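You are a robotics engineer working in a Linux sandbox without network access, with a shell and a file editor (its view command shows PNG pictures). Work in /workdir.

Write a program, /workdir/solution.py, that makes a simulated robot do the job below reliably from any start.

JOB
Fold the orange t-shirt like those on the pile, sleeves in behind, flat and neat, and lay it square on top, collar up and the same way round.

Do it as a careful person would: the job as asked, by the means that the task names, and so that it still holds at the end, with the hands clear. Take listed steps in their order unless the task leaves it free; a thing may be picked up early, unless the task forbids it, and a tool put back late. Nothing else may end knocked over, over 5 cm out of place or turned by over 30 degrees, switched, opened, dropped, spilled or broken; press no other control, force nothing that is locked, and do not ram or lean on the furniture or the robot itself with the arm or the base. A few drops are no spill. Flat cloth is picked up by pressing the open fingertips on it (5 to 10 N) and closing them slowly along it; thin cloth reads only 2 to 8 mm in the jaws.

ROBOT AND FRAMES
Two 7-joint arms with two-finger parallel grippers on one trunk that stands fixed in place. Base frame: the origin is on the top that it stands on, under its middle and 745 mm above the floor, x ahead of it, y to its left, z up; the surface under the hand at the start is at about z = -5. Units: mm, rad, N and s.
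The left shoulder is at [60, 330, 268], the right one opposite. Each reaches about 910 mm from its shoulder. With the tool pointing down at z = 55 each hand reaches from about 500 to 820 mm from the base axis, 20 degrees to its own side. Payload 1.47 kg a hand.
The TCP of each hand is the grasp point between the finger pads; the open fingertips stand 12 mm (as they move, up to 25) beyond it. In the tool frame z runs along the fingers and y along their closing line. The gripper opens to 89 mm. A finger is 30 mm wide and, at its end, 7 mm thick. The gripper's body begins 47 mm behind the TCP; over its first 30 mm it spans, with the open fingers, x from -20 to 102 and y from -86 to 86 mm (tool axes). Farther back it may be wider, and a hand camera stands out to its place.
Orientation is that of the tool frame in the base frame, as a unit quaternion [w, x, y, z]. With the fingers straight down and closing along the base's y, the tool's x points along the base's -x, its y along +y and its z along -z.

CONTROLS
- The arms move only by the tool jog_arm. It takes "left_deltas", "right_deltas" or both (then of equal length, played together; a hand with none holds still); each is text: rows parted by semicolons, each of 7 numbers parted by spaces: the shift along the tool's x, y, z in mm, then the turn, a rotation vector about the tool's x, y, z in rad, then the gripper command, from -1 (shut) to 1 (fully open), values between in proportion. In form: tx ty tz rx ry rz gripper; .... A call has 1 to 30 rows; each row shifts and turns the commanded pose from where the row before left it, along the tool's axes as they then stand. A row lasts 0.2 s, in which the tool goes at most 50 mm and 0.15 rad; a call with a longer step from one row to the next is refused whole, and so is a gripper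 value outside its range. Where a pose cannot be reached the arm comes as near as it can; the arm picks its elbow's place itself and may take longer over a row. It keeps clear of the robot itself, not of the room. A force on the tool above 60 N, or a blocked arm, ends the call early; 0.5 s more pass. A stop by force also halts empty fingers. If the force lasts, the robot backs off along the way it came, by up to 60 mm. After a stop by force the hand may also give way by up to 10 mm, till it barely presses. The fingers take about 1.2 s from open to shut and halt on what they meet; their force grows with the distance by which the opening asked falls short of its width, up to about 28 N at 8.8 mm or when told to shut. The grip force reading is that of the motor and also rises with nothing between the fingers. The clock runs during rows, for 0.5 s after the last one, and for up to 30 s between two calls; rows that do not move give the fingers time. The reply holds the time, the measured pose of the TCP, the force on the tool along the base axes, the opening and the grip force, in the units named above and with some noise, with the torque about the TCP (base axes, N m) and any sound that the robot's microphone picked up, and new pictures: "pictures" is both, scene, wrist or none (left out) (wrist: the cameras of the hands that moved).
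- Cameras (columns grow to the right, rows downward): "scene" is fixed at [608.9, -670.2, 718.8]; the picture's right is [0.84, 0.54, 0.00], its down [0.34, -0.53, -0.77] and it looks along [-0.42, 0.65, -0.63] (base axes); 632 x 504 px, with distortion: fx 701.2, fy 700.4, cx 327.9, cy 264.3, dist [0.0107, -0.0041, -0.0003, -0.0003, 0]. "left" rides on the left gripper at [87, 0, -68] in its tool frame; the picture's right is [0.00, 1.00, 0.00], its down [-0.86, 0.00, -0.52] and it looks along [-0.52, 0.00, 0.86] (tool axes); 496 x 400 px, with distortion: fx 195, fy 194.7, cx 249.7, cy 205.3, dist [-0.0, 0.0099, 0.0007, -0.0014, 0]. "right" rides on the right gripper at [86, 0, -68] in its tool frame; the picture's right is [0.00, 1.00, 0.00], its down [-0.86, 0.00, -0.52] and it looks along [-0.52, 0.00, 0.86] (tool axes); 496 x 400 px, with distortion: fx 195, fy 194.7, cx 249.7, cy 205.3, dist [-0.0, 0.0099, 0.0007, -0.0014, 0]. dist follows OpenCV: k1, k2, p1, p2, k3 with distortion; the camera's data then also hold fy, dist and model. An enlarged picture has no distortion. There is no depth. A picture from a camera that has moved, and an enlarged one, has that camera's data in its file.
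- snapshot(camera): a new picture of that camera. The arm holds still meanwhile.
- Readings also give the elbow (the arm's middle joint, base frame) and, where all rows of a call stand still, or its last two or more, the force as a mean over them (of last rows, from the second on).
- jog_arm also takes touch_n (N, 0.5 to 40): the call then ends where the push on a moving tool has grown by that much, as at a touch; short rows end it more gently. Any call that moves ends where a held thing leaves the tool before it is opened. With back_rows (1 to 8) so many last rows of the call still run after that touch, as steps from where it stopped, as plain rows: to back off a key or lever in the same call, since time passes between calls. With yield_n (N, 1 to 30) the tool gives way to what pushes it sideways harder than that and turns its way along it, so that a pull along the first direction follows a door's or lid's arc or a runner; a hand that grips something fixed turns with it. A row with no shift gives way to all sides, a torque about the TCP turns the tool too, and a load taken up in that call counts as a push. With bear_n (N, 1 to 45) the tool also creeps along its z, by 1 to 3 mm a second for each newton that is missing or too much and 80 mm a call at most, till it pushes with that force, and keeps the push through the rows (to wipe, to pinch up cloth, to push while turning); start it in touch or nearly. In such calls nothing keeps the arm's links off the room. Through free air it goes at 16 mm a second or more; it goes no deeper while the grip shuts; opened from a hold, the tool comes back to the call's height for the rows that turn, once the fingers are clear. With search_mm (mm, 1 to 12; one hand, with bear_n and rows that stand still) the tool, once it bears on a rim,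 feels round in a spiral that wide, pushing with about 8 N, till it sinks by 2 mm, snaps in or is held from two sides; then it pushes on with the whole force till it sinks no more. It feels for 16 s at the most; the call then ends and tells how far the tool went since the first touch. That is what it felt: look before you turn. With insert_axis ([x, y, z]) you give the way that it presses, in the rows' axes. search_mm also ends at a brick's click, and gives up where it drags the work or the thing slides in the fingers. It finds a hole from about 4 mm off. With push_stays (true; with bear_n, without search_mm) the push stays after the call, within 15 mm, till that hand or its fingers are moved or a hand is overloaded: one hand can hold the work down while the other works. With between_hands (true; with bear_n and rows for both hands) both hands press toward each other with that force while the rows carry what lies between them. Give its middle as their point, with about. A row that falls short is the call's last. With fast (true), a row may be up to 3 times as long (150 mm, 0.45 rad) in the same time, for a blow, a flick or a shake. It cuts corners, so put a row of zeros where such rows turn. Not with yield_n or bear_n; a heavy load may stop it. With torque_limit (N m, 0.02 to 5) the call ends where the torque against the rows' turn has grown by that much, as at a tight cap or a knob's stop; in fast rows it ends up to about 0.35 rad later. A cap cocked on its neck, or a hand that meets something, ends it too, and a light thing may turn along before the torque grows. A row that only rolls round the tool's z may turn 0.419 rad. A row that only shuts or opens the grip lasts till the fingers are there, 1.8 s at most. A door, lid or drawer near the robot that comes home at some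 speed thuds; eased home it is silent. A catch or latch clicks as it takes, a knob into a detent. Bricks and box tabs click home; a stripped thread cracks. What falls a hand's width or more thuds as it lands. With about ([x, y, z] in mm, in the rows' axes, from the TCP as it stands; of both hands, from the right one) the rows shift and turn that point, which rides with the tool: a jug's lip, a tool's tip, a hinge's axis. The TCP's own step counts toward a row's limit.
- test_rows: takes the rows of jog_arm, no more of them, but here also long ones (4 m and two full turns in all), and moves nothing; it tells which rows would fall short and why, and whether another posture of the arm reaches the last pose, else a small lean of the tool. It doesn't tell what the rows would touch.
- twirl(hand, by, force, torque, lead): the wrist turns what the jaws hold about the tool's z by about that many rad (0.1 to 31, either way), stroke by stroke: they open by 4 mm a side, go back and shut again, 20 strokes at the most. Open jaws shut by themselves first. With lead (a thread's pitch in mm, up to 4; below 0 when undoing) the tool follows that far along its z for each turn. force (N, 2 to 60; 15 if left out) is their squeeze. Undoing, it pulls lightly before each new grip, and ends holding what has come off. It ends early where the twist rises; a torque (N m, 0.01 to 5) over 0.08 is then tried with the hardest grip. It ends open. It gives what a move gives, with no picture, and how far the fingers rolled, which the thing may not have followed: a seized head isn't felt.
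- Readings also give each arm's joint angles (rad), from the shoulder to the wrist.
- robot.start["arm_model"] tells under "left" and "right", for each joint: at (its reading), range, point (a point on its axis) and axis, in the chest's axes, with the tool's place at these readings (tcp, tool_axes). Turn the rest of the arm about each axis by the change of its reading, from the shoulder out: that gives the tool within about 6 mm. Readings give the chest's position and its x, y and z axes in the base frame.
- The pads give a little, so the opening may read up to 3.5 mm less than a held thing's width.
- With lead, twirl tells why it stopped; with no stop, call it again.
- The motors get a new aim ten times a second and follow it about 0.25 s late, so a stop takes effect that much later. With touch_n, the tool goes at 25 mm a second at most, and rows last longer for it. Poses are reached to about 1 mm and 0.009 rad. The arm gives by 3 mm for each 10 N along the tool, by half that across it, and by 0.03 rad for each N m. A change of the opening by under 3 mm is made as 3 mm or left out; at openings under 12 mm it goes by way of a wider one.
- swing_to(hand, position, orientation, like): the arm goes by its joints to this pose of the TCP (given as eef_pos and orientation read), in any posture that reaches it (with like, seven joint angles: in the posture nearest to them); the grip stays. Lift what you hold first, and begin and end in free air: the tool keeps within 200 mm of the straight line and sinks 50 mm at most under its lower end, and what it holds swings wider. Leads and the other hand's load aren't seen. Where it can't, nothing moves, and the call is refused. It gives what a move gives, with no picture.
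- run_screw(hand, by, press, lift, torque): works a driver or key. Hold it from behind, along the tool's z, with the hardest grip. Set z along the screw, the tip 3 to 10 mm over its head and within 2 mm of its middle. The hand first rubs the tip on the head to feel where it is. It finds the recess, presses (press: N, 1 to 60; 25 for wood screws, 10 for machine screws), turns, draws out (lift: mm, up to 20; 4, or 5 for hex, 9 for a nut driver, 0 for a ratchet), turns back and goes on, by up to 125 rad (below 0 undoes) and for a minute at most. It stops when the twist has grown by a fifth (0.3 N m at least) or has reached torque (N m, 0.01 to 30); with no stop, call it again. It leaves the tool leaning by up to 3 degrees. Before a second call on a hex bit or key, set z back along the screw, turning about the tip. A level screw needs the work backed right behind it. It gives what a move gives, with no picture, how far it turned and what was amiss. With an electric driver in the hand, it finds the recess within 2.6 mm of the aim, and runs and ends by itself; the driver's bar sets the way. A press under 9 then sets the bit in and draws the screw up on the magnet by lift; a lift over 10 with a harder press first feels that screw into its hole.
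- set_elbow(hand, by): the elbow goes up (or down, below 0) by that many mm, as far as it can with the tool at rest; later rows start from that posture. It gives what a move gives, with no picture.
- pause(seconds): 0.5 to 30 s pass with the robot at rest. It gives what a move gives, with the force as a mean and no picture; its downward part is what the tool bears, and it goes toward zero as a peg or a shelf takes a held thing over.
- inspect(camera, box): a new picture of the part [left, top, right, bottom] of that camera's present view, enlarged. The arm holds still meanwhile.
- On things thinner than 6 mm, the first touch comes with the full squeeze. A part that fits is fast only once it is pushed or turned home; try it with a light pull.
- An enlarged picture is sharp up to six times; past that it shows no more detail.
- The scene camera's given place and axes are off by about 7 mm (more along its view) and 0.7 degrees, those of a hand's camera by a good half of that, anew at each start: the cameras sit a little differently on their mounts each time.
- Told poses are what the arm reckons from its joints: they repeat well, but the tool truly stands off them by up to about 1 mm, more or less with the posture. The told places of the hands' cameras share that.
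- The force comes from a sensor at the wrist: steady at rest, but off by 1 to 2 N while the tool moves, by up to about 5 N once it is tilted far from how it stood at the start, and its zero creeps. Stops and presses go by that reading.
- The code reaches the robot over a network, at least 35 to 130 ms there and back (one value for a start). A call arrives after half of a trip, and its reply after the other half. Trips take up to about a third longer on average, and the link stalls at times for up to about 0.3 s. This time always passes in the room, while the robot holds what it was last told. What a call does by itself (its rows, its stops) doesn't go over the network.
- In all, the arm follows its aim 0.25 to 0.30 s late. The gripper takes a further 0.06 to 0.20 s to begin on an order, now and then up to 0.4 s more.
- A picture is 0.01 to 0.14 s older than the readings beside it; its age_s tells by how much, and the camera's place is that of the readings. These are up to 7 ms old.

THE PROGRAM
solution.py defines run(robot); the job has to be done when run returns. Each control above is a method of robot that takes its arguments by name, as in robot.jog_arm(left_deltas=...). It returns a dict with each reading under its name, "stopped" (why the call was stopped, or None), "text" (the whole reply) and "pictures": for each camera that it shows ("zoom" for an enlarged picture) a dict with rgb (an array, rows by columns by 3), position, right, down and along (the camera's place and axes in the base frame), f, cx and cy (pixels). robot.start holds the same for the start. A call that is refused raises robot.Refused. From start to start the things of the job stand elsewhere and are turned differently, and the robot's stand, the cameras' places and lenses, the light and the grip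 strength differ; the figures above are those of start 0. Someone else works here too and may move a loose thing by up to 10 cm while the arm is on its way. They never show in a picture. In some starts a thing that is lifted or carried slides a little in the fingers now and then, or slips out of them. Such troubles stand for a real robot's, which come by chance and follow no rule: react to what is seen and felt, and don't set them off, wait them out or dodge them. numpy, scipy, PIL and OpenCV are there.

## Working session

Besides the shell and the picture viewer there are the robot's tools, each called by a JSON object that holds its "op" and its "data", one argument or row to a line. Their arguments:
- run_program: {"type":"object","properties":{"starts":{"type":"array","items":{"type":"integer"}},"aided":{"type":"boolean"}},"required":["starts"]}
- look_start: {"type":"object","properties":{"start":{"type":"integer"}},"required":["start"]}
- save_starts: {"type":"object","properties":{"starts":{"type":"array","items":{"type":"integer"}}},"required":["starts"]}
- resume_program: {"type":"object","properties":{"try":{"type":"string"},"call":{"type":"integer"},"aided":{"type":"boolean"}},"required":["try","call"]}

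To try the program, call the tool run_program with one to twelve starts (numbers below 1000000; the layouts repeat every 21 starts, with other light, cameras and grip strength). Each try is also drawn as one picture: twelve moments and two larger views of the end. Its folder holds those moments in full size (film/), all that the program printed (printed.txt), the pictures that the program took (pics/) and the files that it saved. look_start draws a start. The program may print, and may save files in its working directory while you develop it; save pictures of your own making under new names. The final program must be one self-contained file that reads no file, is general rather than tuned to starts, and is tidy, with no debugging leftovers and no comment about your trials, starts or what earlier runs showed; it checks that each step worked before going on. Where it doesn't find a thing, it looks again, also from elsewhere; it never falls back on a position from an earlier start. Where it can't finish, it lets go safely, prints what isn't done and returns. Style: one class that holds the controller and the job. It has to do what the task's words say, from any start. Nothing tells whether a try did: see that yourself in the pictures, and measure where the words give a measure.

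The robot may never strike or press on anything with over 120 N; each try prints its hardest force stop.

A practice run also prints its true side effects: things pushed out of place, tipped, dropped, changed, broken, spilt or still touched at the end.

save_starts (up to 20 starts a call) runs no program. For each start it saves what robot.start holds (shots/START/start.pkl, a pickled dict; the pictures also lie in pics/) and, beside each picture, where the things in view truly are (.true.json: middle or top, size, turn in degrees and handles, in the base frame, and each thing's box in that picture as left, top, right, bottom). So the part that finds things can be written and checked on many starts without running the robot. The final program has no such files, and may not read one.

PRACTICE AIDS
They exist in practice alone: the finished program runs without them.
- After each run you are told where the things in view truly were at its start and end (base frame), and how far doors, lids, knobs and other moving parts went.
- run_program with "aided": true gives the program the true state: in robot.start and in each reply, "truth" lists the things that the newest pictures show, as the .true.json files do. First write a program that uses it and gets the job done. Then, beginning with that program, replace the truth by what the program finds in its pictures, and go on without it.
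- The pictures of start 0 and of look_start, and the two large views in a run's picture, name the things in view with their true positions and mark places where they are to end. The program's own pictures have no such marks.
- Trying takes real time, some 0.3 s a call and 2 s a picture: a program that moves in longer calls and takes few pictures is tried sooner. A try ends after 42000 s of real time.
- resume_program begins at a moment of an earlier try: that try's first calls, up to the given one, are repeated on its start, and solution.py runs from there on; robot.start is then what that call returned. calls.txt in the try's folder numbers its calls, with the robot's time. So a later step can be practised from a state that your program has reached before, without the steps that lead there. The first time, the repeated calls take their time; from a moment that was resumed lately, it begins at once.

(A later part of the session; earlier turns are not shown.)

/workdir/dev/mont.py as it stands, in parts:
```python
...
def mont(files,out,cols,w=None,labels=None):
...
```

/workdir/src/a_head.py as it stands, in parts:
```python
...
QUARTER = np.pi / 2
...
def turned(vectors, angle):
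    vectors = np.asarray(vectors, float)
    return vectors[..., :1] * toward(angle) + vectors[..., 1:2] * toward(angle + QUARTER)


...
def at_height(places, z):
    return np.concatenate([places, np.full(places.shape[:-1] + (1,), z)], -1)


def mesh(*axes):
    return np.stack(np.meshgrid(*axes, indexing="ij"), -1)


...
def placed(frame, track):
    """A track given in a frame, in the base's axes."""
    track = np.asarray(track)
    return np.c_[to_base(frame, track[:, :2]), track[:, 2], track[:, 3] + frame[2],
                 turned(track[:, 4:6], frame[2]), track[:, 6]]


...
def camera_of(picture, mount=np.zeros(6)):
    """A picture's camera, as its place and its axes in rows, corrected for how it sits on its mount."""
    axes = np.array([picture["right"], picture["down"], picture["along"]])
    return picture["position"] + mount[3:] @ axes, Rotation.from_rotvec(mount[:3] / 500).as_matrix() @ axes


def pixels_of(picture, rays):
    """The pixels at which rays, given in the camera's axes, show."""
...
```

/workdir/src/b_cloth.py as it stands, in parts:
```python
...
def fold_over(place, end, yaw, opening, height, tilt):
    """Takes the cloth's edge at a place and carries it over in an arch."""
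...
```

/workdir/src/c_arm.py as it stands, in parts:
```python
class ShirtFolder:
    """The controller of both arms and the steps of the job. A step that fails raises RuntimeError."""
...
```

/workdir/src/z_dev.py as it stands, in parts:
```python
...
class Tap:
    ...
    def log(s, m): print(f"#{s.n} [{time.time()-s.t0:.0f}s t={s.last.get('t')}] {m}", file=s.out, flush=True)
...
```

```bash
cd /workdir && cat src/e_job.py src/z_dev.py dev/exp.py dev/build.sh
```

```text
    # ---------------------------------------------------------------- planning

    def site(self, footprint, pairs, jobs, wanted):
        """The frame, heading about as wanted, where a footprint lies freely and the arms have room for their jobs.

        The footprint and the pairs of places that the hands must reach together are given in that frame.
        """
        frames = mesh(np.arange(0, 680, 20.0), np.arange(-520, 521, 20.0), np.arange(-15, 16) * 0.2).reshape(-1, 1, 3)
        merit = -8 * np.abs(frames[:, 0, 2])
        frames = frames + (0, 0, wanted)
        merit -= 0.02 * norm(to_base(frames[:, 0], footprint.mean(0)) - (380, 0))
        bound = np.full(len(frames), 25.0)
        for pair in pairs:
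            spots = to_base(frames, pair)
            left, right = (280 - np.abs(norm(spots - self.shoulder[hand][:2]) - 450) for hand in HANDS)
            reach = np.maximum(np.minimum(left[:, 0], right[:, 1]), np.minimum(left[:, 1], right[:, 0]))
            to_walls = np.min(self.walls[:, 2] - spots @ self.walls[:, :2].T, axis=(1, 2), initial=1e3)
            bound = np.min([bound, reach, to_walls - 75, norm(spots).min(1) - 100], axis=0)
        likely = np.argsort(-np.minimum(bound, 0))[:8000]
        frames, merit, bound = frames[likely], merit[likely], bound[likely]
        middle = centroid(footprint)
        cover = np.vstack([along_outline(middle + share * (footprint - middle), 35) for share in (1, 0.6, 0.2)])
        merit += np.minimum(self.clearance(to_base(frames, cover)).min(1), 30)
        found = []
        while len(found) < 40 and (not found or max(found)[0] < (merit + bound).max() - 3):
            best = np.argmax(merit + bound)
            room = min(25, *(self.assign(roles)[0] for roles in jobs(frames[best, 0])))
            found.append((merit[best] + room, best))
            shift = norm(to_base(frames, np.vstack(pairs)) - to_base(frames[best], np.vstack(pairs))).max(1)
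            bound = np.minimum(bound, max(room, -40) + 0.4 * shift)
        return frames[max(found)[1], 0]

    def folding_jobs(self, shirt):
        half = self.pile_half[1]
        return [*(fold_side(shirt, HEM * (1, side), SLEEVE * (1, side), side * half) for side in (1, -1)),
                fold_down(shirt, np.array([(418, 70), (418, -70)]))]

    def plan_sites(self):
        """Where the shirt is to lie for folding, and where it is to lie face up before that."""
        hem, collar = (np.array([(along, 145), (along, -145)]) for along in (0, LENGTH))
        sides = [np.array([HEM, SLEEVE]) * (1, side) for side in (1, -1)]
        face_down = self.site(SHIRT, [hem, collar, *sides],
                              lambda frame: [lay_by_hem(frame), *self.folding_jobs(frame)], 0)
        ends = np.array([(290, 205), (290, -205)])
        face_up = self.site(np.array([(-30, 170), (270, 190), (270, -190), (-30, -170)]), [hem - (30, 0), ends],
                            lambda frame: [hang_by_ends(to_base(frame, ends), frame),
                                           hang_by_hem(frame, to_base(frame, hem * 1.1 - (30, 0)), face_down, True)],
                            face_down[2] + np.pi)
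        return face_up, face_down

    def slide_track(self, packet, half):
        """The track that drags the folded shirt by one of its closed edges to the pile and up onto it."""
        share = np.linspace(0, 1, 9)[:, None]
        blend = np.hstack([(1 - share) ** 3, 3 * share * (1 - share) ** 2, 3 * share ** 2 * (1 - share), share ** 3])
        least = wrap(self.pile[2] - packet[2])
        options = []
        for edge, turn, pull, push, gap in itertools.product(
                QUARTER * np.arange(1, 4), (least, least - np.sign(least) * 2 * np.pi), (0, 80, 200), (0, 80, 200),
                (25, 60)):
            out = toward(edge)
            depth = abs(half @ out)
            foot = to_base(self.pile, -out * (depth + abs(self.pile_half @ out) + gap))
            frames = np.c_[blend @ [packet[:2], to_base(packet, pull * out), foot - turned(push * out, self.pile[2]), foot],
                           packet[2] + turn * share]
            grips = to_base(frames, (depth - 20) * out)
            steps = turned(np.diff(grips, axis=0), -(frames[1:, 2] + frames[:-1, 2]) / 2 - edge)
            clear = self.clearance(to_base(frames[1:, None], along_outline(box(half), 40))).min()
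            merit = (2 * min(clear, 15) + 2 * np.minimum(steps[:, 0], 0).sum() - 0.1 * np.abs(steps[:, 1]).sum()
                     - 0.03 * norm(steps).sum() - 10 * abs(turn))
            options.append((merit, edge, depth, frames, grips))
        found = []
        for merit, edge, depth, frames, grips in sorted(options, key=lambda option: -option[0]):
            if found and max(option[0] for option in found) > merit:
                break
            out, top = toward(edge), self.pile_height
            climb = [way(along * out, top + height, edge + QUARTER, -tilt * out) for along, height, tilt in (
                (-abs(self.pile_half @ out) - 20, 45, 0.3), (-30, 35, 0.3), (depth - 24, 16, 0.4))]
            track = np.vstack([way(to_base(packet, (depth - 6) * out), 6, packet[2] + edge + QUARTER, opening=56),
                               [way(grip, 20, frame[2] + edge + QUARTER) for grip, frame in zip(grips, frames)],
                               placed(np.r_[self.pile[:2], frames[-1, 2]], climb + release(climb[-1], 15 * out, 44))])
            found.append((merit + 4 * min(self.assign([track])[0] - 15, 0), track))
        return max(found, key=lambda option: option[0])[1]

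    # ---------------------------------------------------------------- handling cloth

    def take_hold(self, roles):
        """Pinches the cloth where the tracks begin. Returns the rest of each hand's track."""
        room, tracks = self.assign(roles)
        if room < 0:
            raise RuntimeError("the arms have no room for the next step")
        self.approach(tracks, 100)
        empty = list(tracks)
        for wider in (0, 14):
            spots = {hand: tracks[hand][0] + way((0, 0), 0, 0, opening=wider) for hand in empty}
            self.move({hand: [raised(spot, 25), spot] for hand, spot in spots.items()})
            self.move({hand: [spot] * 4 + [np.r_[spot[:6], 0]] for hand, spot in spots.items()}, bear_n=7)
            empty = [hand for hand in tracks if self.reading[hand + "_opening"] < 1]
            if not empty:
                return {hand: track[1:] for hand, track in tracks.items()}
            self.move({hand: [raised(self.state[hand], 25)] for hand in empty})
        raise RuntimeError("the fingers did not catch the cloth")

    def let_go(self):
        """Lowers what the hands hold, opens them and lifts them clear."""
        holding = [hand for hand in HANDS if 1 < self.reading[hand + "_opening"] < 30 and self.state[hand][2] > 120]
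        for hands, height, opening in ((holding, 120, 0), (HANDS, None, 50), (HANDS, 150, 50)):
            goals = {hand: self.state[hand].copy() for hand in hands}
            for goal in goals.values():
                goal[2], goal[6] = (max(goal[2], height or 0) if opening else height), opening
            try:
                if goals:
                    self.move({hand: [goal] for hand, goal in goals.items()})
            except RuntimeError as trouble:
                print(f"While letting go: {trouble}")

    # ---------------------------------------------------------------- the job

    def see_shirt(self, places, height=4.0):
        """Looks where the shirt should be, and on until all of it shows. Returns its outline and its print's area."""
        for _ in range(4):
            cells, warmth = self.look(places, height)
            outline = outline_of(cells, warmth > 0.45)
            if outline is None:
                raise RuntimeError("the orange shirt is not where it was expected")
            hull = cv2.convexHull(places.astype(np.float32))
            if min(cv2.pointPolygonTest(hull, point, True) for point in outline[::5]) > -35:
                break
            places = outline + 20 * unit(outline - centroid(outline))
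        self.shirt = outline
        inside = cv2.fillPoly(np.zeros(warmth.shape, np.uint8),
                              [((outline - cells[0, 0]) / (cells[1, 1] - cells[0, 0]))[:, ::-1].astype(np.int32)], 1)
        inside = cv2.erode(inside, np.ones((9, 9), np.uint8)) > 0
        return outline, np.mean(warmth[inside] < 0.2) * area(outline)

    def see_pile(self):
        """Measures the pile's top shirt; its frame heads toward the collar."""
        for _ in range(3):
            places, warmth = self.look(to_base(self.pile, box(self.pile_half + 25)), self.pile_height - 10)
            outline = outline_of(places, warmth < -0.3)
            if outline is None:
                raise RuntimeError("the pile is not where it was expected")
            pile, half = fit_box(outline, 0)
            shifted = norm(pile[:2] - self.pile[:2])
            pile, half = fit_box(outline, pile[2] + QUARTER * np.argmax(half))
            points = to_frame(pile, outline)
            ends = points[np.abs(points[:, 1]) < 0.7 * half[1], 0]
            neckline_ahead = np.ptp(ends[ends > 0]) > np.ptp(ends[ends < 0])
            self.pile, self.pile_half = pile + (0, 0, 0 if neckline_ahead else np.pi), half + 3
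            if shifted < 30:
                return

    def trail_out(self, outline, face_up):
        """Draws the heap out by its most jutting tip. Returns its two ends, the one that was held first."""
        middle = centroid(outline)
        tip = outline[np.argmax(norm(outline - middle))]
        inward = heading(middle - tip)
        spot = tip + 12 * toward(inward)
        yaw = max((inward + turn for turn in (0, 0.7, -0.7, QUARTER)),
                  key=lambda yaw: min(self.assign([np.array(pinch(spot, yaw, 32))])[0], 25))
        ends = np.array([(440, 0), (10, 0)])
        lane = self.site(np.array([(-20, 0), (40, 100), (300, 70), (480, 0), (300, -70), (40, -100)]), [ends],
                         lambda frame: [trail(spot, yaw, frame), hang_by_ends(to_base(frame, ends), face_up)],
                         face_up[2] + QUARTER)
        self.move(self.take_hold(trail(spot, yaw, lane)))
        outline, _ = self.see_shirt(to_base(lane, box((250, 140)) + (230, 0)))
        held = outermost(outline, toward(lane[2]))
        ends = np.array([held, outline[np.argmax(norm(outline - held))]])
        return np.array([end + 12 * unit(outline[norm(outline - end) < 40].mean(0) - end) for end in ends])

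    def lay_by_ends(self, ends, site):
        self.move(self.take_hold(hang_by_ends(ends, site)))
        return self.see_shirt(to_base(site, [(-40, 200), (330, 260), (330, -260), (-40, -200)]))

    def shake_out(self, hem, corners, site, flip):
        """Lifts the shirt by its hem, shakes the sleeves down and lays it out at a site."""
        tracks = self.take_hold(hang_by_hem(hem, corners, site, flip))
        self.move({hand: track[:3] for hand, track in tracks.items()})
        self.move({hand: [raised(track[2], 530), track[2]] * 3 for hand, track in tracks.items()},
                  step=130, turn=0.38, fast=True)
        self.move({hand: track[3:] for hand, track in tracks.items()})
        return self.see_shirt(to_base(site, SHIRT))

    def spread(self):
        """Brings the shirt to lie flat on its face. Returns its frame."""
        face_up, face_down = self.plan_sites()
        outline, _ = self.see_shirt(self.shirt, 8)
        outline, _ = self.lay_by_ends(self.trail_out(outline, face_up), face_up)
        hem = find_hem(outline)
        if hem is None:
            raise RuntimeError("the hem does not lie free")
        outline, printed = self.shake_out(*hem, face_down, True)
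        shirt, gap = fit_outline(SHIRT, outline, face_down)
        if gap > 40 or printed > 300:
            raise RuntimeError("the shirt does not lie flat on its face")
        return shirt

    def fold_sides(self, shirt):
        shape = along_outline(SHIRT, 4)
        for side in (1, -1):
            points = to_frame(shirt, self.shirt)
            self.move(self.take_hold(fold_side(shirt, outermost(points, (-1, side)), outermost(points, (0.3, side)),
                                               side * self.pile_half[1])), step=35)
            shape = shape[side * shape[:, 1] < self.pile_half[1]]
            outline, _ = self.see_shirt(to_base(shirt, shape), 8)
            shirt, gap = fit_outline(shape, outline, shirt)
            if gap > 40:
                raise RuntimeError("a side did not fold in")
        return shirt

    def fold_in_half(self, shirt):
        points = to_frame(shirt, self.shirt)
        shoulders = np.array([(points[np.abs(points[:, 1] - across) < 3, 0].max(), across) for across in (70, -70)])
        self.move(self.take_hold(fold_down(shirt, shoulders)), step=40)
        outline, printed = self.see_shirt(to_base(shirt, box(self.pile_half) + (90, 0)), 14)
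        return fit_box(outline, shirt[2] + np.pi)

    def stack(self, packet, half):
        self.see_pile()
        self.move(self.take_hold([self.slide_track(packet, half)]), step=30)
        outline, printed = self.see_shirt(to_base(self.pile, box(self.pile_half)), self.pile_height + 10)

    def get_ready(self):
        """Finds the table, the pile and the shirt, and feels the heights of the first two."""
        shots = self.survey()
        places, warmth = self.warmth(shots, np.array([200, 0]), 900, 10)
        self.shirt = outline_of(places, warmth > 0.4)
        if self.shirt is None:
            raise RuntimeError("no orange shirt is in sight")
        places = places[::8, ::8].reshape(-1, 2)
        free = np.minimum(self.clearance(places), norm(places - centroid(self.shirt)) - np.ptp(self.shirt, axis=0).max() / 2)
        level = self.touch(places[np.argmax(np.minimum(free, 110) - 0.1 * norm(places - (400, 0)))], 30, -25)
        self.table_z += level
        self.state = {hand: state - way((0, 0), level, 0) for hand, state in self.state.items()}
        self.read_room(shots)
        self.pile_height = self.touch(self.pile[:2], 90, 5)
        self.see_pile()

    def do_job(self):
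        self.get_ready()
        self.stack(*self.fold_in_half(self.fold_sides(self.spread())))


import pickle, os, sys, time, glob, traceback, json
class Tap:
    """counts and logs calls"""
    def __init__(s, robot):
        s.r = robot; s.start = robot.start; s.Refused = robot.Refused; s.n = 0; s.last = robot.start; s.t0 = time.time()
        s.out = open("log.txt", "w")
    def log(s, m): print(f"#{s.n} [{time.time()-s.t0:.0f}s t={s.last.get('t')}] {m}", file=s.out, flush=True)
    def __getattr__(s, name):
        def call(**kw):
            who = "<".join(f.name for f in traceback.extract_stack()[-2:-5:-1])
            s.n += 1
            try: r = getattr(s.r, name)(**kw)
            except s.Refused as e: s.log(f"REFUSED {name} {e}"); raise
            s.last = r
            if "left_joint angles" in r:
                f = lambda v: " ".join(f"{x:.0f}" for x in v)
                sh = [x[x.find("("):] for x in r["text"].split("\n") if "out of reach" in x]
                s.log(f"  {who} {'STOP '+r['stopped'] if r['stopped'] else ''} " + " | ".join(f"{f(r[h+'_eef_pos'])} o={r[h+'_opening']} F={f(r[h+'_contact_force'])} j3={r[h+'_joint angles'][2]:.1f} j5={r[h+'_joint angles'][4]:.1f} j7={r[h+'_joint angles'][6]:.1f}" for h in HANDS) + (f" SHORT {sh}" if sh else ""))
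            return r
        return call
def tstr(r):
    for t in r.get("truth", []):
        if t["name"].startswith("orange"):
            return f"own={np.array(t['own_corners']).astype(int).tolist()} neck={np.array(t['neck']).astype(int).tolist()} open={t['lies_open']} top={t['top_z']}"
class Dev(ShirtFolder):
    k = 0
    def look(s, places, height=4.0, *a, **kw):
        out = super().look(places, height, *a, **kw); r = s.robot.last
        name = next(f.name for f in traceback.extract_stack()[-2::-1] if f.name not in ("see_shirt", "look"))
        s.k += 1; hand = min(HANDS, key=lambda h: norm(s.read_pose(h)[0] - r["pictures"]["zoom"]["position"]))
        pickle.dump(dict(pic=r["pictures"]["zoom"], truth=r.get("truth"), hand=hand, places=places, height=height, n=s.robot.n, t=r.get("t"),
                         state={k: v for k, v in s.__dict__.items() if k not in ("robot", "lens")}), open(f"{s.k:02d}_{name}.pkl", "wb"))
        s.robot.log(f"LOOK {s.k:02d}_{name} z={s.table_z:.1f} {tstr(r)}")
        return out
    def take_hold(s, roles, *a, **kw):
        r, t = s.assign(roles); s.robot.log(f"HOLD room={r:.0f} " + " ".join(f"{h}:{np.round(v[0,:2]).tolist()} yaw={v[0,3]:.1f} tilt={norm(v[-1,4:6]):.2f}" for h, v in t.items()))
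        return super().take_hold(roles, *a, **kw)
def run(robot):
    tap = Tap(robot); n = int(os.getcwd().split("start")[-1])
    try:
        if "arm_model" in robot.start: s = Exp(tap); s.vary(n); s.do_job()
        else:
            d = pickle.load(open(glob.glob(f"/workdir/runs/{RESUME}*.pkl")[0], "rb"))
            s = Exp.__new__(Exp); s.__dict__.update(d["state"]); s.robot = tap; tap.n = d["n"]
            s.lens = {h: pickle.load(open("/workdir/shots/0/start.pkl", "rb"))["pictures"][h] for h in HANDS}
            s.resumed()
    except Exception as e:
        tap.log("FAILED " + traceback.format_exc()); print("failed:", repr(e)[:150])
class Exp(Dev):
    def vary(s,n): pass
#!/bin/bash
cd /workdir; cat src/[a-y]_*.py src/z_dev.py dev/exp.py > solution.py; python3 -m py_compile solution.py; rm -rf __pycache__
```

```bash
cd /workdir && cat dev/lib.py dev/plan.py dev/dry.py dev/mock.py dev/ed.py dev/mont.py dev/view.py
```

```text
import sys,glob,pickle,time,json;sys.path.insert(0,'/workdir/dev')
from mont import mont
import numpy as np,cv2
exec("".join(open(f).read() for f in sorted(glob.glob('/workdir/src/[a-y]_*.py'))))
np.set_printoptions(precision=2,suppress=True,linewidth=170)
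def survey(i): return pickle.load(open(glob.glob(f'/workdir/runs/02[01]_start{i}/survey.pkl')[0],'rb'))
class R0:
    class Refused(Exception): pass
    def __init__(s,st): s.start=st
BLUE={0:(241,-515,27,-67),1:(278,181,30,96),2:(429,-591,22,-36),3:(309,326,31,117),4:(256,-481,23,-92),5:(474,326,30,53),6:(487,-557,27,-73),7:(462,403,30,84),8:(317,396,26,100),9:(277,-471,30,-102),10:(300,305,24,130),11:(349,539,29,96),12:(238,121,28,92),13:(351,439,22,99),14:(394,403,24,75),15:(443,-270,31,-24),16:(62,-570,25,-103),17:(369,-346,23,-97),18:(178,-85,22,-98),19:(286,157,27,116)}
import sys;sys.path.insert(0,'/workdir/dev')
from lib import *
def room(i):
    s=ShirtFolder.__new__(ShirtFolder);s.__dict__.update(pickle.load(open('/workdir/runs/rooms.pkl','rb'))[i])
    s.pile=np.r_[BLUE[i][:2],np.radians(BLUE[i][3]+90)];s.pile_half=np.array([110,90.]);return s
def canvas(s):
    im=np.full((330,420,3),255,np.uint8)
    def px(p): p=np.asarray(p);return np.c_[(800-p[:,1])/4,(900-p[:,0])/4].astype(np.int32)
    P=mesh(900-4*np.arange(330.),800-4*np.arange(420.));im[s.clearance(P)<0]=190
    im[(s.walls[:,2]-P@s.walls[:,:2].T).min(-1)<0]=(90,140,90)
    def draw(p,c,closed=True): cv2.polylines(im,[px(p)],closed,c,1,cv2.LINE_AA)
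    draw(to_base(s.pile,[(0,0),(110,0)]),(255,0,0))
    return im,draw
if __name__=='__main__':
  ims=[];L=list(map(int,sys.argv[1:])) or range(20)
  for i in L:
    s=room(i);t0=time.time()
    up,down=s.plan_sites();im,draw=canvas(s)
    draw(to_base(down,SHIRT),(0,120,255));draw(to_base(up,[(0,160),(290,220),(290,-220),(0,-160)]),(200,0,200));draw(s.heap,(0,0,0))
    R=[]
    class Stop(Exception):pass
    def th(roles): r,t=s.assign(roles);R.extend([round(r),list(t)[0]]);draw(roles[0],(0,0,255),False);raise Stop
    s.take_hold=th
    try:s.trail_out(s.heap,up)
    except Stop:pass
    pk=np.r_[to_base(down,(90,0)),down[2]+np.pi];tr=s.slide_track(pk,np.array([110,90.]));draw(tr,(0,160,0),False)
    ends=np.array([(290, 205), (290, -205)])
    print(i,'clear',round(s.clearance(to_base(down,along_outline(SHIRT,10))).min()),[round(s.assign(j)[0]) for j in [lay_by_hem(down),*s.folding_jobs(down)]],'up',[round(s.assign(j)[0]) for j in (hang_by_ends(to_base(up,ends),up),hang_by_hem(up,to_base(up,[(0,159),(0,-159)]),down,True))],R,'slide',round(s.assign([tr])[0]),round(time.time()-t0,1))
    ims.append(im)
  mont(ims,'/workdir/dev/m.png',5,labels=list(map(str,L)))
"""dry run of the job's motions with ideal cloth"""
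import sys,os;os.environ['OMP_NUM_THREADS']=os.environ['OPENBLAS_NUM_THREADS']='1';sys.path.insert(0,'/workdir/dev')
from lib import *
import mock,traceback
exec(open('/workdir/solution.py').read())
ROOMS=pickle.load(open('/workdir/runs/rooms.pkl','rb'))
class Dry(Exp):
    def survey(s):
        st=dict(s.state)
        for f in(.8,-.4): s.move({h:[way(w,450,f*w[3],opening=89)] for h,w in st.items()})
        shots=[(h,r['pictures'][h]) for r in survey(s.i) for h in HANDS];s.read_room(shots);s.fake=None;return shots
    def read_room(s,shots):
        for k in('edges','walls','mount','white','pile','pile_half'): setattr(s,k,ROOMS[s.i][k])
    def move(s,tracks,**k):
        if 'touch_n' in k:
            (h,t),=tracks.items();t[0][2]=0 if t[0][2]<0 else 40;super().move(tracks);raise RuntimeError('touch')
        super().move(tracks,**k)
    def look(s,*a,**k): s.warmth=lambda *a:None;ShirtFolder.look(s,*a,**k)
    def see_pile(s):
        s.look(to_base(s.pile,box(s.pile_half+25)));s.pile=np.r_[BLUE[s.i][:2],np.radians(BLUE[s.i][3]+90)];s.pile_half=np.array([108,89.])
    def site(s,*a,**k): s.lastsite=super().site(*a,**k);return s.lastsite
    def see_shirt(s,places,height=4):
        s.look(places);fr=sys._getframe(1);who=fr.f_code.co_name;L=fr.f_locals;pr=0
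        if who=='trail_out': o=to_base(s.lastsite,[(0,0),(60,-30),(300,-40),(470,0),(300,50),(60,90),(60,30)])
        elif who=='lay_by_ends': o=to_base(L['site'],[(0,159),(0,-159),(240,-160),(290,-230),(290,230),(240,160)])
        elif who=='shake_out': o=to_base(L['site'],SHIRT[::-1])
        elif who=='fold_sides': o=cv2.convexHull(places.astype(np.float32))[:,0] if np.ptp(L['shape'][:,1])<200 else places[::-1]
        else: o=places;pr=2000*(who!='spread')
        s.shirt=along_outline(np.array(o,float),2);return s.shirt,pr
if __name__=='__main__':
  for n in map(int,sys.argv[1:]):
    os.makedirs(f'/tmp/mock/start{n}',exist_ok=True);os.chdir(f'/tmp/mock/start{n}')
    m=mock.Mock(n);m.nw=5;s=Dry(Tap(m));s.i=n%21;s.vary(n);t0=time.time()
    try: s.do_job();print(n,'ok',m.st['t'],m.n,round(time.time()-t0),[l.split('room=')[1].split()[0] for l in open('log.txt') if 'HOLD' in l])
    except RuntimeError as e: print(n,'FAILED',e,[f.name for f in traceback.extract_tb(e.__traceback__)][2:])
"""dry run: kinematic stand-in that returns canned pictures"""
import sys,os,pickle,json,copy,runpy,numpy as np
from scipy.spatial.transform import Rotation as Rot
sys.path.insert(0,'/workdir/dev')
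import base
class Mock:
    class Refused(Exception): pass
    def __init__(s,n):
        s.start=pickle.load(open(f'/workdir/shots/{n%21}/start.pkl','rb'))
        s.start['truth']=json.load(open(f'/workdir/shots/{n%21}/pics/000_scene.true.json'))['things']
        s.st=copy.deepcopy(s.start)
        base.truth(s.st)['own_corners']=[[470,100,0],[400,140,0],[400,-100,290],[400,-200,0]] if n<21 else [[470,100,0],[400,140,0],[420,160,0],[400,-200,0]]
        s.k={h:base.Kin(s.start['arm_model'][h],np.array(s.start['chest position'])) for h in base.HANDS};s.q={h:np.array(s.start[h+'_joint angles']) for h in base.HANDS};s.n=0
    def check(s,poses):
        for h,(p,R) in poses.items():
            s.q[h][2]*=0.8;s.q[h],e=s.k[h].ik(p,R,s.q[h]);s.st[h+'_joint angles']=list(s.q[h])
            if e>0.01 and s.cnt()and s.warn!=(s.n,h): s.warn=(s.n,h);print('call',s.n,h,'unreachable',p.round(),s.q[h].round(2))
        g=base.gap(*[base.balls(s.k[h],s.q[h]) for h in base.HANDS])
        if g<0 and s.cnt() and s.warn!=(s.n,'c'): s.warn=(s.n,'c');print('call',s.n,'collision',g,{h:v[0].round() for h,v in poses.items()})
    warn=None;nw=0
    def cnt(s): s.nw+=1;return s.nw<8
    def R(s,h): q=s.st[h+'_orientation'];return Rot.from_quat([*q[1:],q[0]]).as_matrix()
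    def set(s,h,p,R):
        q=Rot.from_matrix(R).as_quat();s.st[h+'_orientation']=[q[3],*q[:3]];s.st[h+'_eef_pos']=list(map(float,p))
        pic=s.st['pictures'][h];pic['position']=p+R@[87,0,-68];pic['right']=R[:,1];pic['down']=R@[-.857,0,-.515];pic['along']=R@[-.515,0,.857]
    def out(s): return copy.deepcopy(s.st)
    def fake(s,own,neck): t=base.truth(s.st);t['own_corners']=own;t['neck']=neck
    def jog_arm(s,**k):
        s.n+=1;tr={}
        for h in('left','right'):
            if h+'_deltas' in k:
                p,R=np.array(s.st[h+'_eef_pos']),s.R(h);rows=k[h+'_deltas'].split(';');assert len(rows)<=30
                for r in rows:
                    v=np.array(r.split(),float);m=3 if k.get('fast') else 1
                    assert np.linalg.norm(v[:3])<=50*m and abs(v[6])<=1,v
                    assert np.linalg.norm(v[3:6])<=.15*m or (np.abs(v[[0,1,2,3,4]]).max()==0 and abs(v[5])<.419),v
                    p=p+R@v[:3];R=R@Rot.from_rotvec(v[3:6]).as_matrix();tr.setdefault(h,[]).append((p,R))
                s.set(h,p,R);s.st[h+'_opening']=max(4.5,(v[6]+1)*44.5)
        for i in range(len(rows)): s.check({h:t[i] for h,t in tr.items()})
        s.st['t']=round(s.st['t']+.5+.2*len(rows),1);return s.out()
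    def swing_to(s,hand,position,orientation,like=None):
        s.n+=1;s.q[hand]=np.array(like)
        s.set(hand,np.array(position),Rot.from_quat([*orientation[1:],orientation[0]]).as_matrix());return s.out()
    def snapshot(s,camera): return s.out()
    def pause(s,seconds): return s.out()
    def inspect(s,camera,box): o=s.out();o['pictures']['zoom']=o['pictures'][camera];return o
if __name__=='__main__':
    for n in sys.argv[1:]:
        os.makedirs(f'/tmp/mock/start{n}',exist_ok=True);os.chdir(f'/tmp/mock/start{n}')
        m=Mock(int(n));runpy.run_path('/workdir/solution.py')['run'](m);print(n,'ok',m.st['t'])
def sub(f,a,b):
    f='/workdir/'+f;s=open(f).read();assert a in s,a;open(f,'w').write(s.replace(a,b))
def span(f,a,b,new):
    f='/workdir/'+f;s=open(f).read();i=s.index(a);j=s.index(b,i+1) if b else len(s);open(f,'w').write(s[:i]+new+s[j:])
import sys,cv2,numpy as np
def mont(files,out,cols,w=None,labels=None):
    ims=[cv2.imread(f) if isinstance(f,str) else f for f in files]
    if w: ims=[cv2.resize(i,(w,int(i.shape[0]*w/i.shape[1])),interpolation=cv2.INTER_AREA) for i in ims]
    H=max(i.shape[0] for i in ims);W=max(i.shape[1] for i in ims)
    rows=(len(ims)+cols-1)//cols
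    o=np.zeros((rows*H,cols*W,3),np.uint8)
    for k,i in enumerate(ims):
        y,x=k//cols*H,k%cols*W
        o[y:y+i.shape[0],x:x+i.shape[1]]=i
        lab=labels[k] if labels else (files[k].split('/')[-1][:-4] if isinstance(files[k],str) else '')
        cv2.putText(o,lab,(x+3,y+14),0,0.5,(0,0,0),3);cv2.putText(o,lab,(x+3,y+14),0,0.5,(0,255,255),1)
    cv2.imwrite(out,o)
if __name__=='__main__':
    mont(sys.argv[4:],sys.argv[1],int(sys.argv[2]),int(sys.argv[3]))
import sys,glob;sys.path.insert(0,'/workdir/dev')
from base import *
from mont import mont
def orth(f,x0=130,x1=680,y0=-340,y1=300,res=0.8,dz=5,grid=True):
    r=pickle.load(open(f,'rb')); pic=r['pictures']['zoom']
    im=ortho(pic,r['z0']+dz,x0,x1,y0,y1,res)[...,::-1].copy()
    if grid:
        for x in range(-200,900,50):
            for y in range(-900,900,50):
                if x0<x<x1 and y0<y<y1: cv2.circle(im,(int((y1-y)/res),int((x1-x)/res)),2 if x%100==0 and y%100==0 else 1,(255,0,0),-1)
    return im
```

```bash
cd /workdir && cat > dev/exp.py <<'EOF'
P = {}
def fold_side(shirt, corner, sleeve, crease):
    side = np.sign(crease)
    spots = [corner + (14, -2 * side), sleeve + np.array(P["sl"]) * (1, side)]
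    return [placed(shirt, fold_over(spot, spot * (1, -1) + (0, 2 * crease + sl * side), 0, P["op"], 14, 0.55))
            for spot, sl in zip(spots, P["slack"])]
def fold_down(shirt, shoulders):
    tracks = [fold_over(spot - (P["din"], 0), np.array([P["dend"], spot[1]]), QUARTER, P["dop"], 22, 0.4) for spot in shoulders]
    for track in tracks:
        track[:, 5] = -0.15 * np.sign(track[0, 1])
    return [placed(shirt, track) for track in tracks]
class Exp(Dev):
    def vary(s, n):
        k = n // 21
        P.update(sl=[(-4, -5), (-4, -5), (-4, -5), (-40, -24), (-40, -24), (-20, -14)][k], op=[30, 20, 20, 20, 30, 20][k],
                 slack=[(10, 10), (10, 10), (4, 0), (4, 0), (10, 10), (0, -6)][k],
                 din=[4, 12][k % 2], dend=[12, 20][k % 2], dop=[40, 50][k % 2])
        s.robot.log(str(P))
EOF
bash dev/build.sh; python3 dev/dry.py 21 2>&1 | tail -3
cat > dev/show.py <<'EOF'
"""python3 dev/show.py 'glob' cols size : top-down views of saved looks"""
import sys;sys.path.insert(0,'/workdir/dev')
from lib import *
import re
def load(f):
    d=pickle.load(open(f,'rb'));s=ShirtFolder.__new__(ShirtFolder);s.__dict__.update(d['state']);return d,s
def top(f,size=380,half=None,ang=0,centre=None,height=None):
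    d,s=load(f);pl=d['places'];c=(pl.min(0)+pl.max(0))/2 if centre is None else centre
    half=half or np.abs(pl-c).max()+40
    ax=np.linspace(half,-half,size);P=c+turned(mesh(ax,ax),ang)
    cam=camera_of(d['pic'],s.mount[d['hand']])
    px=pixels_of(d['pic'],(at_height(P,s.table_z+(d['height'] if height is None else height))-cam[0])@cam[1].T).astype(np.float32)
    im=cv2.remap(np.ascontiguousarray(d['pic']['rgb'][...,::-1]),px,None,cv2.INTER_LINEAR)
    def topx(p): return ((half-turned(np.asarray(p,float)-c,-ang))[:,::-1]*(size-1)/2/half).round().astype(np.int32)
    cv2.line(im,(5,size-5),(5+int(100*size/2/half),size-5),(255,0,0),2)
    return im,topx,d,s
def files(pat):
    return sorted(sum((glob.glob('/workdir/runs/'+p+'*.pkl') for p in pat.split(',')),[]),key=lambda f:[int(x) for x in re.findall(r'\d+',f)])
def label(f): return re.sub(r'.*start(\d+)/(.*).pkl',r'\1 \2',f)
if __name__=='__main__':
    F=files(sys.argv[1]);size=int(sys.argv[3]);half=float(sys.argv[4]) if len(sys.argv)>4 else None
    mont([top(f,size,half)[0] for f in F],'/workdir/dev/m.png',int(sys.argv[2]),labels=[label(f) for f in F])
EOF
```

```text
call 41 collision -2.256516150070496 {'left': array([315., 179., 120.]), 'right': array([219.,  71., 144.])}
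21 ok 150.2 52 8 ['26', '37', '36', '24', '30', '15', '66']
```

{"op": "run_program", "data": {
  "starts": [0,21,42,63,84,105,4,25,46,67,88,109],
  "aided": true
}}

```text
start 0: the program ran to its end; ended at 86 s after 29 calls; force stops 0; side effects: none; picture: runs/023_start0/film.png
truly, at the start (base frame, mm): orange t-shirt middle [255.0, -180.0, 21.0], its own corners (two of the hem, then the upper outer ends) [[271.0, -169.0, -3.0], [204.0, -164.0, -3.0], [162.0, -161.0, 1.0], [353.0, -169.0, -4.0]], the middle of its top edge [161.0, -114.0, -3.0], 24% lying open; folded blue t-shirt middle [241.0, -515.0, 27.0], turned -67.0 degrees; folded green t-shirt middle [249.0, -501.0, 5.0], turned -70.0 degrees
truly, at the end (base frame, mm): orange t-shirt middle [370.0, 3.0, 4.0], its own corners (two of the hem, then the upper outer ends) [[333.0, 30.0, -2.0], [265.0, -224.0, -3.0], [154.0, 103.0, 1.0], [580.0, 13.0, -4.0]], the middle of its top edge [406.0, 156.0, -3.0], 61% lying open
failed: RuntimeError('the hem does not lie free')

start 21: the program ran to its end; ended at 215 s after 69 calls; force stops 0; side effects: none; picture: runs/023_start21/film.png
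truly, at the start (base frame, mm): orange t-shirt middle [255.0, -180.0, 21.0], its own corners (two of the hem, then the upper outer ends) [[271.0, -169.0, -3.0], [204.0, -164.0, -3.0], [162.0, -161.0, 1.0], [353.0, -169.0, -4.0]], the middle of its top edge [161.0, -114.0, -3.0], 24% lying open; folded blue t-shirt middle [241.0, -515.0, 27.0], turned -67.0 degrees; folded green t-shirt middle [249.0, -501.0, 5.0], turned -70.0 degrees
truly, at the end (base frame, mm): orange t-shirt middle [239.0, -536.0, 42.0], its own corners (two of the hem, then the upper outer ends) [[290.0, -485.0, 49.0], [337.0, -564.0, 29.0], [299.0, -560.0, 35.0], [248.0, -483.0, 60.0]], the middle of its top edge [337.0, -479.0, 38.0], 29% lying open

start 42: the program ran to its end; ended at 169 s after 56 calls; force stops 0; side effects: wh tee is still touched; picture: runs/023_start42/film.png
truly, at the start (base frame, mm): orange t-shirt middle [255.0, -180.0, 21.0], its own corners (two of the hem, then the upper outer ends) [[271.0, -169.0, -3.0], [204.0, -164.0, -3.0], [162.0, -161.0, 1.0], [353.0, -169.0, -4.0]], the middle of its top edge [161.0, -114.0, -3.0], 24% lying open; folded blue t-shirt middle [241.0, -515.0, 27.0], turned -67.0 degrees; folded green t-shirt middle [249.0, -501.0, 5.0], turned -70.0 degrees
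truly, at the end (base frame, mm): orange t-shirt middle [352.0, -12.0, 3.0], its own corners (two of the hem, then the upper outer ends) [[518.0, -162.0, 5.0], [477.0, -196.0, 11.0], [312.0, 102.0, 9.0], [250.0, 51.0, 15.0]], the middle of its top edge [225.0, 129.0, -1.0], 54% lying open
failed: RuntimeError('stopped in row 1 (left hand): the held thing left the tool; the commanded pose is now the measured one')

start 63: the program ran to its end; ended at 96 s after 31 calls; force stops 0; side effects: none; picture: runs/023_start63/film.png
truly, at the start (base frame, mm): orange t-shirt middle [255.0, -180.0, 21.0], its own corners (two of the hem, then the upper outer ends) [[271.0, -169.0, -3.0], [204.0, -164.0, -3.0], [162.0, -161.0, 1.0], [353.0, -169.0, -4.0]], the middle of its top edge [161.0, -114.0, -3.0], 24% lying open; folded blue t-shirt middle [241.0, -515.0, 27.0], turned -67.0 degrees; folded green t-shirt middle [249.0, -501.0, 5.0], turned -70.0 degrees
truly, at the end (base frame, mm): orange t-shirt middle [372.0, 6.0, 3.0], its own corners (two of the hem, then the upper outer ends) [[313.0, 61.0, -3.0], [249.0, -232.0, 3.0], [158.0, 106.0, 3.0], [577.0, 12.0, -1.0]], the middle of its top edge [406.0, 156.0, -2.0], 61% lying open
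failed: RuntimeError('the hem does not lie free')

start 84: the program ran to its end; ended at 99 s after 30 calls; force stops 0; side effects: none; picture: runs/023_start84/film.png
truly, at the start (base frame, mm): orange t-shirt middle [255.0, -180.0, 21.0], its own corners (two of the hem, then the upper outer ends) [[271.0, -170.0, -3.0], [204.0, -164.0, -3.0], [162.0, -161.0, 1.0], [353.0, -169.0, -4.0]], the middle of its top edge [161.0, -114.0, -3.0], 24% lying open; folded blue t-shirt middle [241.0, -515.0, 27.0], turned -67.0 degrees; folded green t-shirt middle [249.0, -501.0, 5.0], turned -70.0 degrees
truly, at the end (base frame, mm): orange t-shirt middle [366.0, 32.0, 6.0], its own corners (two of the hem, then the upper outer ends) [[303.0, 66.0, -3.0], [256.0, -194.0, -3.0], [155.0, 142.0, 3.0], [578.0, 66.0, -3.0]], the middle of its top edge [410.0, 184.0, -3.0], 62% lying open
failed: RuntimeError('the hem does not lie free')

start 105: the program ran to its end; ended at 89 s after 29 calls; force stops 0; side effects: none; picture: runs/023_start105/film.png
truly, at the start (base frame, mm): orange t-shirt middle [255.0, -180.0, 21.0], its own corners (two of the hem, then the upper outer ends) [[271.0, -169.0, -3.0], [204.0, -164.0, -3.0], [162.0, -161.0, 1.0], [353.0, -169.0, -4.0]], the middle of its top edge [161.0, -114.0, -3.0], 24% lying open; folded blue t-shirt middle [241.0, -515.0, 27.0], turned -67.0 degrees; folded green t-shirt middle [249.0, -501.0, 5.0], turned -70.0 degrees
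truly, at the end (base frame, mm): orange t-shirt middle [353.0, 84.0, 3.0], its own corners (two of the hem, then the upper outer ends) [[289.0, 123.0, -3.0], [232.0, -154.0, -3.0], [138.0, 185.0, 2.0], [556.0, 98.0, 0.0]], the middle of its top edge [386.0, 244.0, -3.0], 63% lying open
failed: RuntimeError('the hem does not lie free')

start 4: the program ran to its end; ended at 210 s after 74 calls; force stops 0; side effects: none; picture: runs/023_start4/film.png
truly, at the start (base frame, mm): orange t-shirt middle [266.0, -110.0, 18.0], its own corners (two of the hem, then the upper outer ends) [[285.0, -113.0, -7.0], [241.0, -63.0, -7.0], [212.0, -32.0, -3.0], [345.0, -170.0, -7.0]], the middle of its top edge [244.0, 3.0, -6.0], 24% lying open; folded blue t-shirt middle [256.0, -481.0, 23.0], turned -92.0 degrees; folded green t-shirt middle [267.0, -477.0, 2.0], turned -95.0 degrees
truly, at the end (base frame, mm): orange t-shirt middle [251.0, -466.0, 43.0], its own corners (two of the hem, then the upper outer ends) [[337.0, -433.0, 43.0], [331.0, -505.0, 45.0], [242.0, -526.0, 43.0], [227.0, -407.0, 36.0]], the middle of its top edge [364.0, -486.0, 35.0], 29% lying open

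start 25: the program ran to its end; ended at 96 s after 30 calls; force stops 0; side effects: none; picture: runs/023_start25/film.png
truly, at the start (base frame, mm): orange t-shirt middle [266.0, -110.0, 18.0], its own corners (two of the hem, then the upper outer ends) [[285.0, -113.0, -7.0], [241.0, -63.0, -7.0], [212.0, -32.0, -3.0], [345.0, -170.0, -7.0]], the middle of its top edge [244.0, 3.0, -6.0], 24% lying open; folded blue t-shirt middle [256.0, -481.0, 23.0], turned -92.0 degrees; folded green t-shirt middle [267.0, -477.0, 2.0], turned -95.0 degrees
truly, at the end (base frame, mm): orange t-shirt middle [349.0, -21.0, 0.0], its own corners (two of the hem, then the upper outer ends) [[412.0, 1.0, -6.0], [265.0, 214.0, -5.0], [556.0, 88.0, -1.0], [229.0, -191.0, -2.0]], the middle of its top edge [442.0, -142.0, -6.0], 61% lying open
failed: RuntimeError('the hem does not lie free')

start 46: the program ran to its end; ended at 94 s after 32 calls; force stops 0; side effects: none; picture: runs/023_start46/film.png
truly, at the start (base frame, mm): orange t-shirt middle [266.0, -110.0, 18.0], its own corners (two of the hem, then the upper outer ends) [[285.0, -113.0, -7.0], [241.0, -63.0, -7.0], [212.0, -32.0, -3.0], [345.0, -170.0, -7.0]], the middle of its top edge [244.0, 3.0, -6.0], 24% lying open; folded blue t-shirt middle [256.0, -481.0, 23.0], turned -92.0 degrees; folded green t-shirt middle [267.0, -477.0, 2.0], turned -95.0 degrees
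truly, at the end (base frame, mm): orange t-shirt middle [345.0, -22.0, 4.0], its own corners (two of the hem, then the upper outer ends) [[411.0, -52.0, -6.0], [551.0, -89.0, 8.0], [302.0, -250.0, 4.0], [289.0, 185.0, -7.0]], the middle of its top edge [208.0, -44.0, -6.0], 57% lying open
failed: RuntimeError('the hem does not lie free')

start 67: the program ran to its end; ended at 75 s after 27 calls; force stops 0; side effects: none; picture: runs/023_start67/film.png
truly, at the start (base frame, mm): orange t-shirt middle [266.0, -110.0, 18.0], its own corners (two of the hem, then the upper outer ends) [[285.0, -113.0, -7.0], [241.0, -63.0, -7.0], [212.0, -32.0, -3.0], [345.0, -170.0, -7.0]], the middle of its top edge [244.0, 3.0, -6.0], 24% lying open; folded blue t-shirt middle [256.0, -481.0, 23.0], turned -92.0 degrees; folded green t-shirt middle [267.0, -477.0, 2.0], turned -95.0 degrees
truly, at the end (base frame, mm): orange t-shirt middle [275.0, 128.0, 4.0], its own corners (two of the hem, then the upper outer ends) [[336.0, -20.0, 6.0], [359.0, 116.0, -7.0], [418.0, 223.0, -7.0], [82.0, 81.0, 15.0]], the middle of its top edge [250.0, 240.0, 13.0], 51% lying open
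failed: RuntimeError('the arms have no room for the next step')

start 88: the program ran to its end; ended at 96 s after 32 calls; force stops 0; side effects: none; picture: runs/023_start88/film.png
truly, at the start (base frame, mm): orange t-shirt middle [266.0, -110.0, 18.0], its own corners (two of the hem, then the upper outer ends) [[285.0, -113.0, -7.0], [241.0, -63.0, -7.0], [212.0, -32.0, -3.0], [345.0, -170.0, -7.0]], the middle of its top edge [244.0, 3.0, -6.0], 24% lying open; folded blue t-shirt middle [256.0, -481.0, 23.0], turned -92.0 degrees; folded green t-shirt middle [267.0, -477.0, 2.0], turned -95.0 degrees
truly, at the end (base frame, mm): orange t-shirt middle [406.0, -55.0, 0.0], its own corners (two of the hem, then the upper outer ends) [[393.0, 15.0, -6.0], [146.0, -118.0, 0.0], [340.0, 172.0, -1.0], [547.0, -199.0, -5.0]], the middle of its top edge [537.0, 25.0, -6.0], 62% lying open; folded blue t-shirt middle [256.0, -481.0, 23.0], turned -92.0 degrees
failed: RuntimeError('the hem does not lie free')

start 109: the program ran to its end; ended at 119 s after 40 calls; force stops 0; side effects: none; picture: runs/023_start109/film.png
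truly, at the start (base frame, mm): orange t-shirt middle [266.0, -110.0, 18.0], its own corners (two of the hem, then the upper outer ends) [[285.0, -113.0, -7.0], [241.0, -63.0, -7.0], [212.0, -32.0, -3.0], [345.0, -170.0, -7.0]], the middle of its top edge [244.0, 3.0, -6.0], 24% lying open; folded blue t-shirt middle [256.0, -481.0, 23.0], turned -92.0 degrees; folded green t-shirt middle [267.0, -477.0, 2.0], turned -95.0 degrees
truly, at the end (base frame, mm): orange t-shirt middle [383.0, 100.0, -4.0], its own corners (two of the hem, then the upper outer ends) [[120.0, 33.0, 0.0], [229.0, 328.0, 1.0], [578.0, 280.0, -4.0], [431.0, -79.0, 17.0]], the middle of its top edge [557.0, 25.0, -1.0], 95% lying open
failed: RuntimeError('the shirt does not lie flat on its face')
```

```bash
cd /workdir; ls runs/023_start21; python3 dev/show.py '023_*/*trail_out,023_*/*lay_by_ends' 6 300 300
```

```text
01_see_pile.pkl
02_spread.pkl
03_trail_out.pkl
04_lay_by_ends.pkl
05_shake_out.pkl
06_fold_sides.pkl
07_fold_sides.pkl
08_fold_in_half.pkl
09_see_pile.pkl
10_stack.pkl
calls.txt
film
film.png
log.txt
pics
printed.txt
solution.py
```

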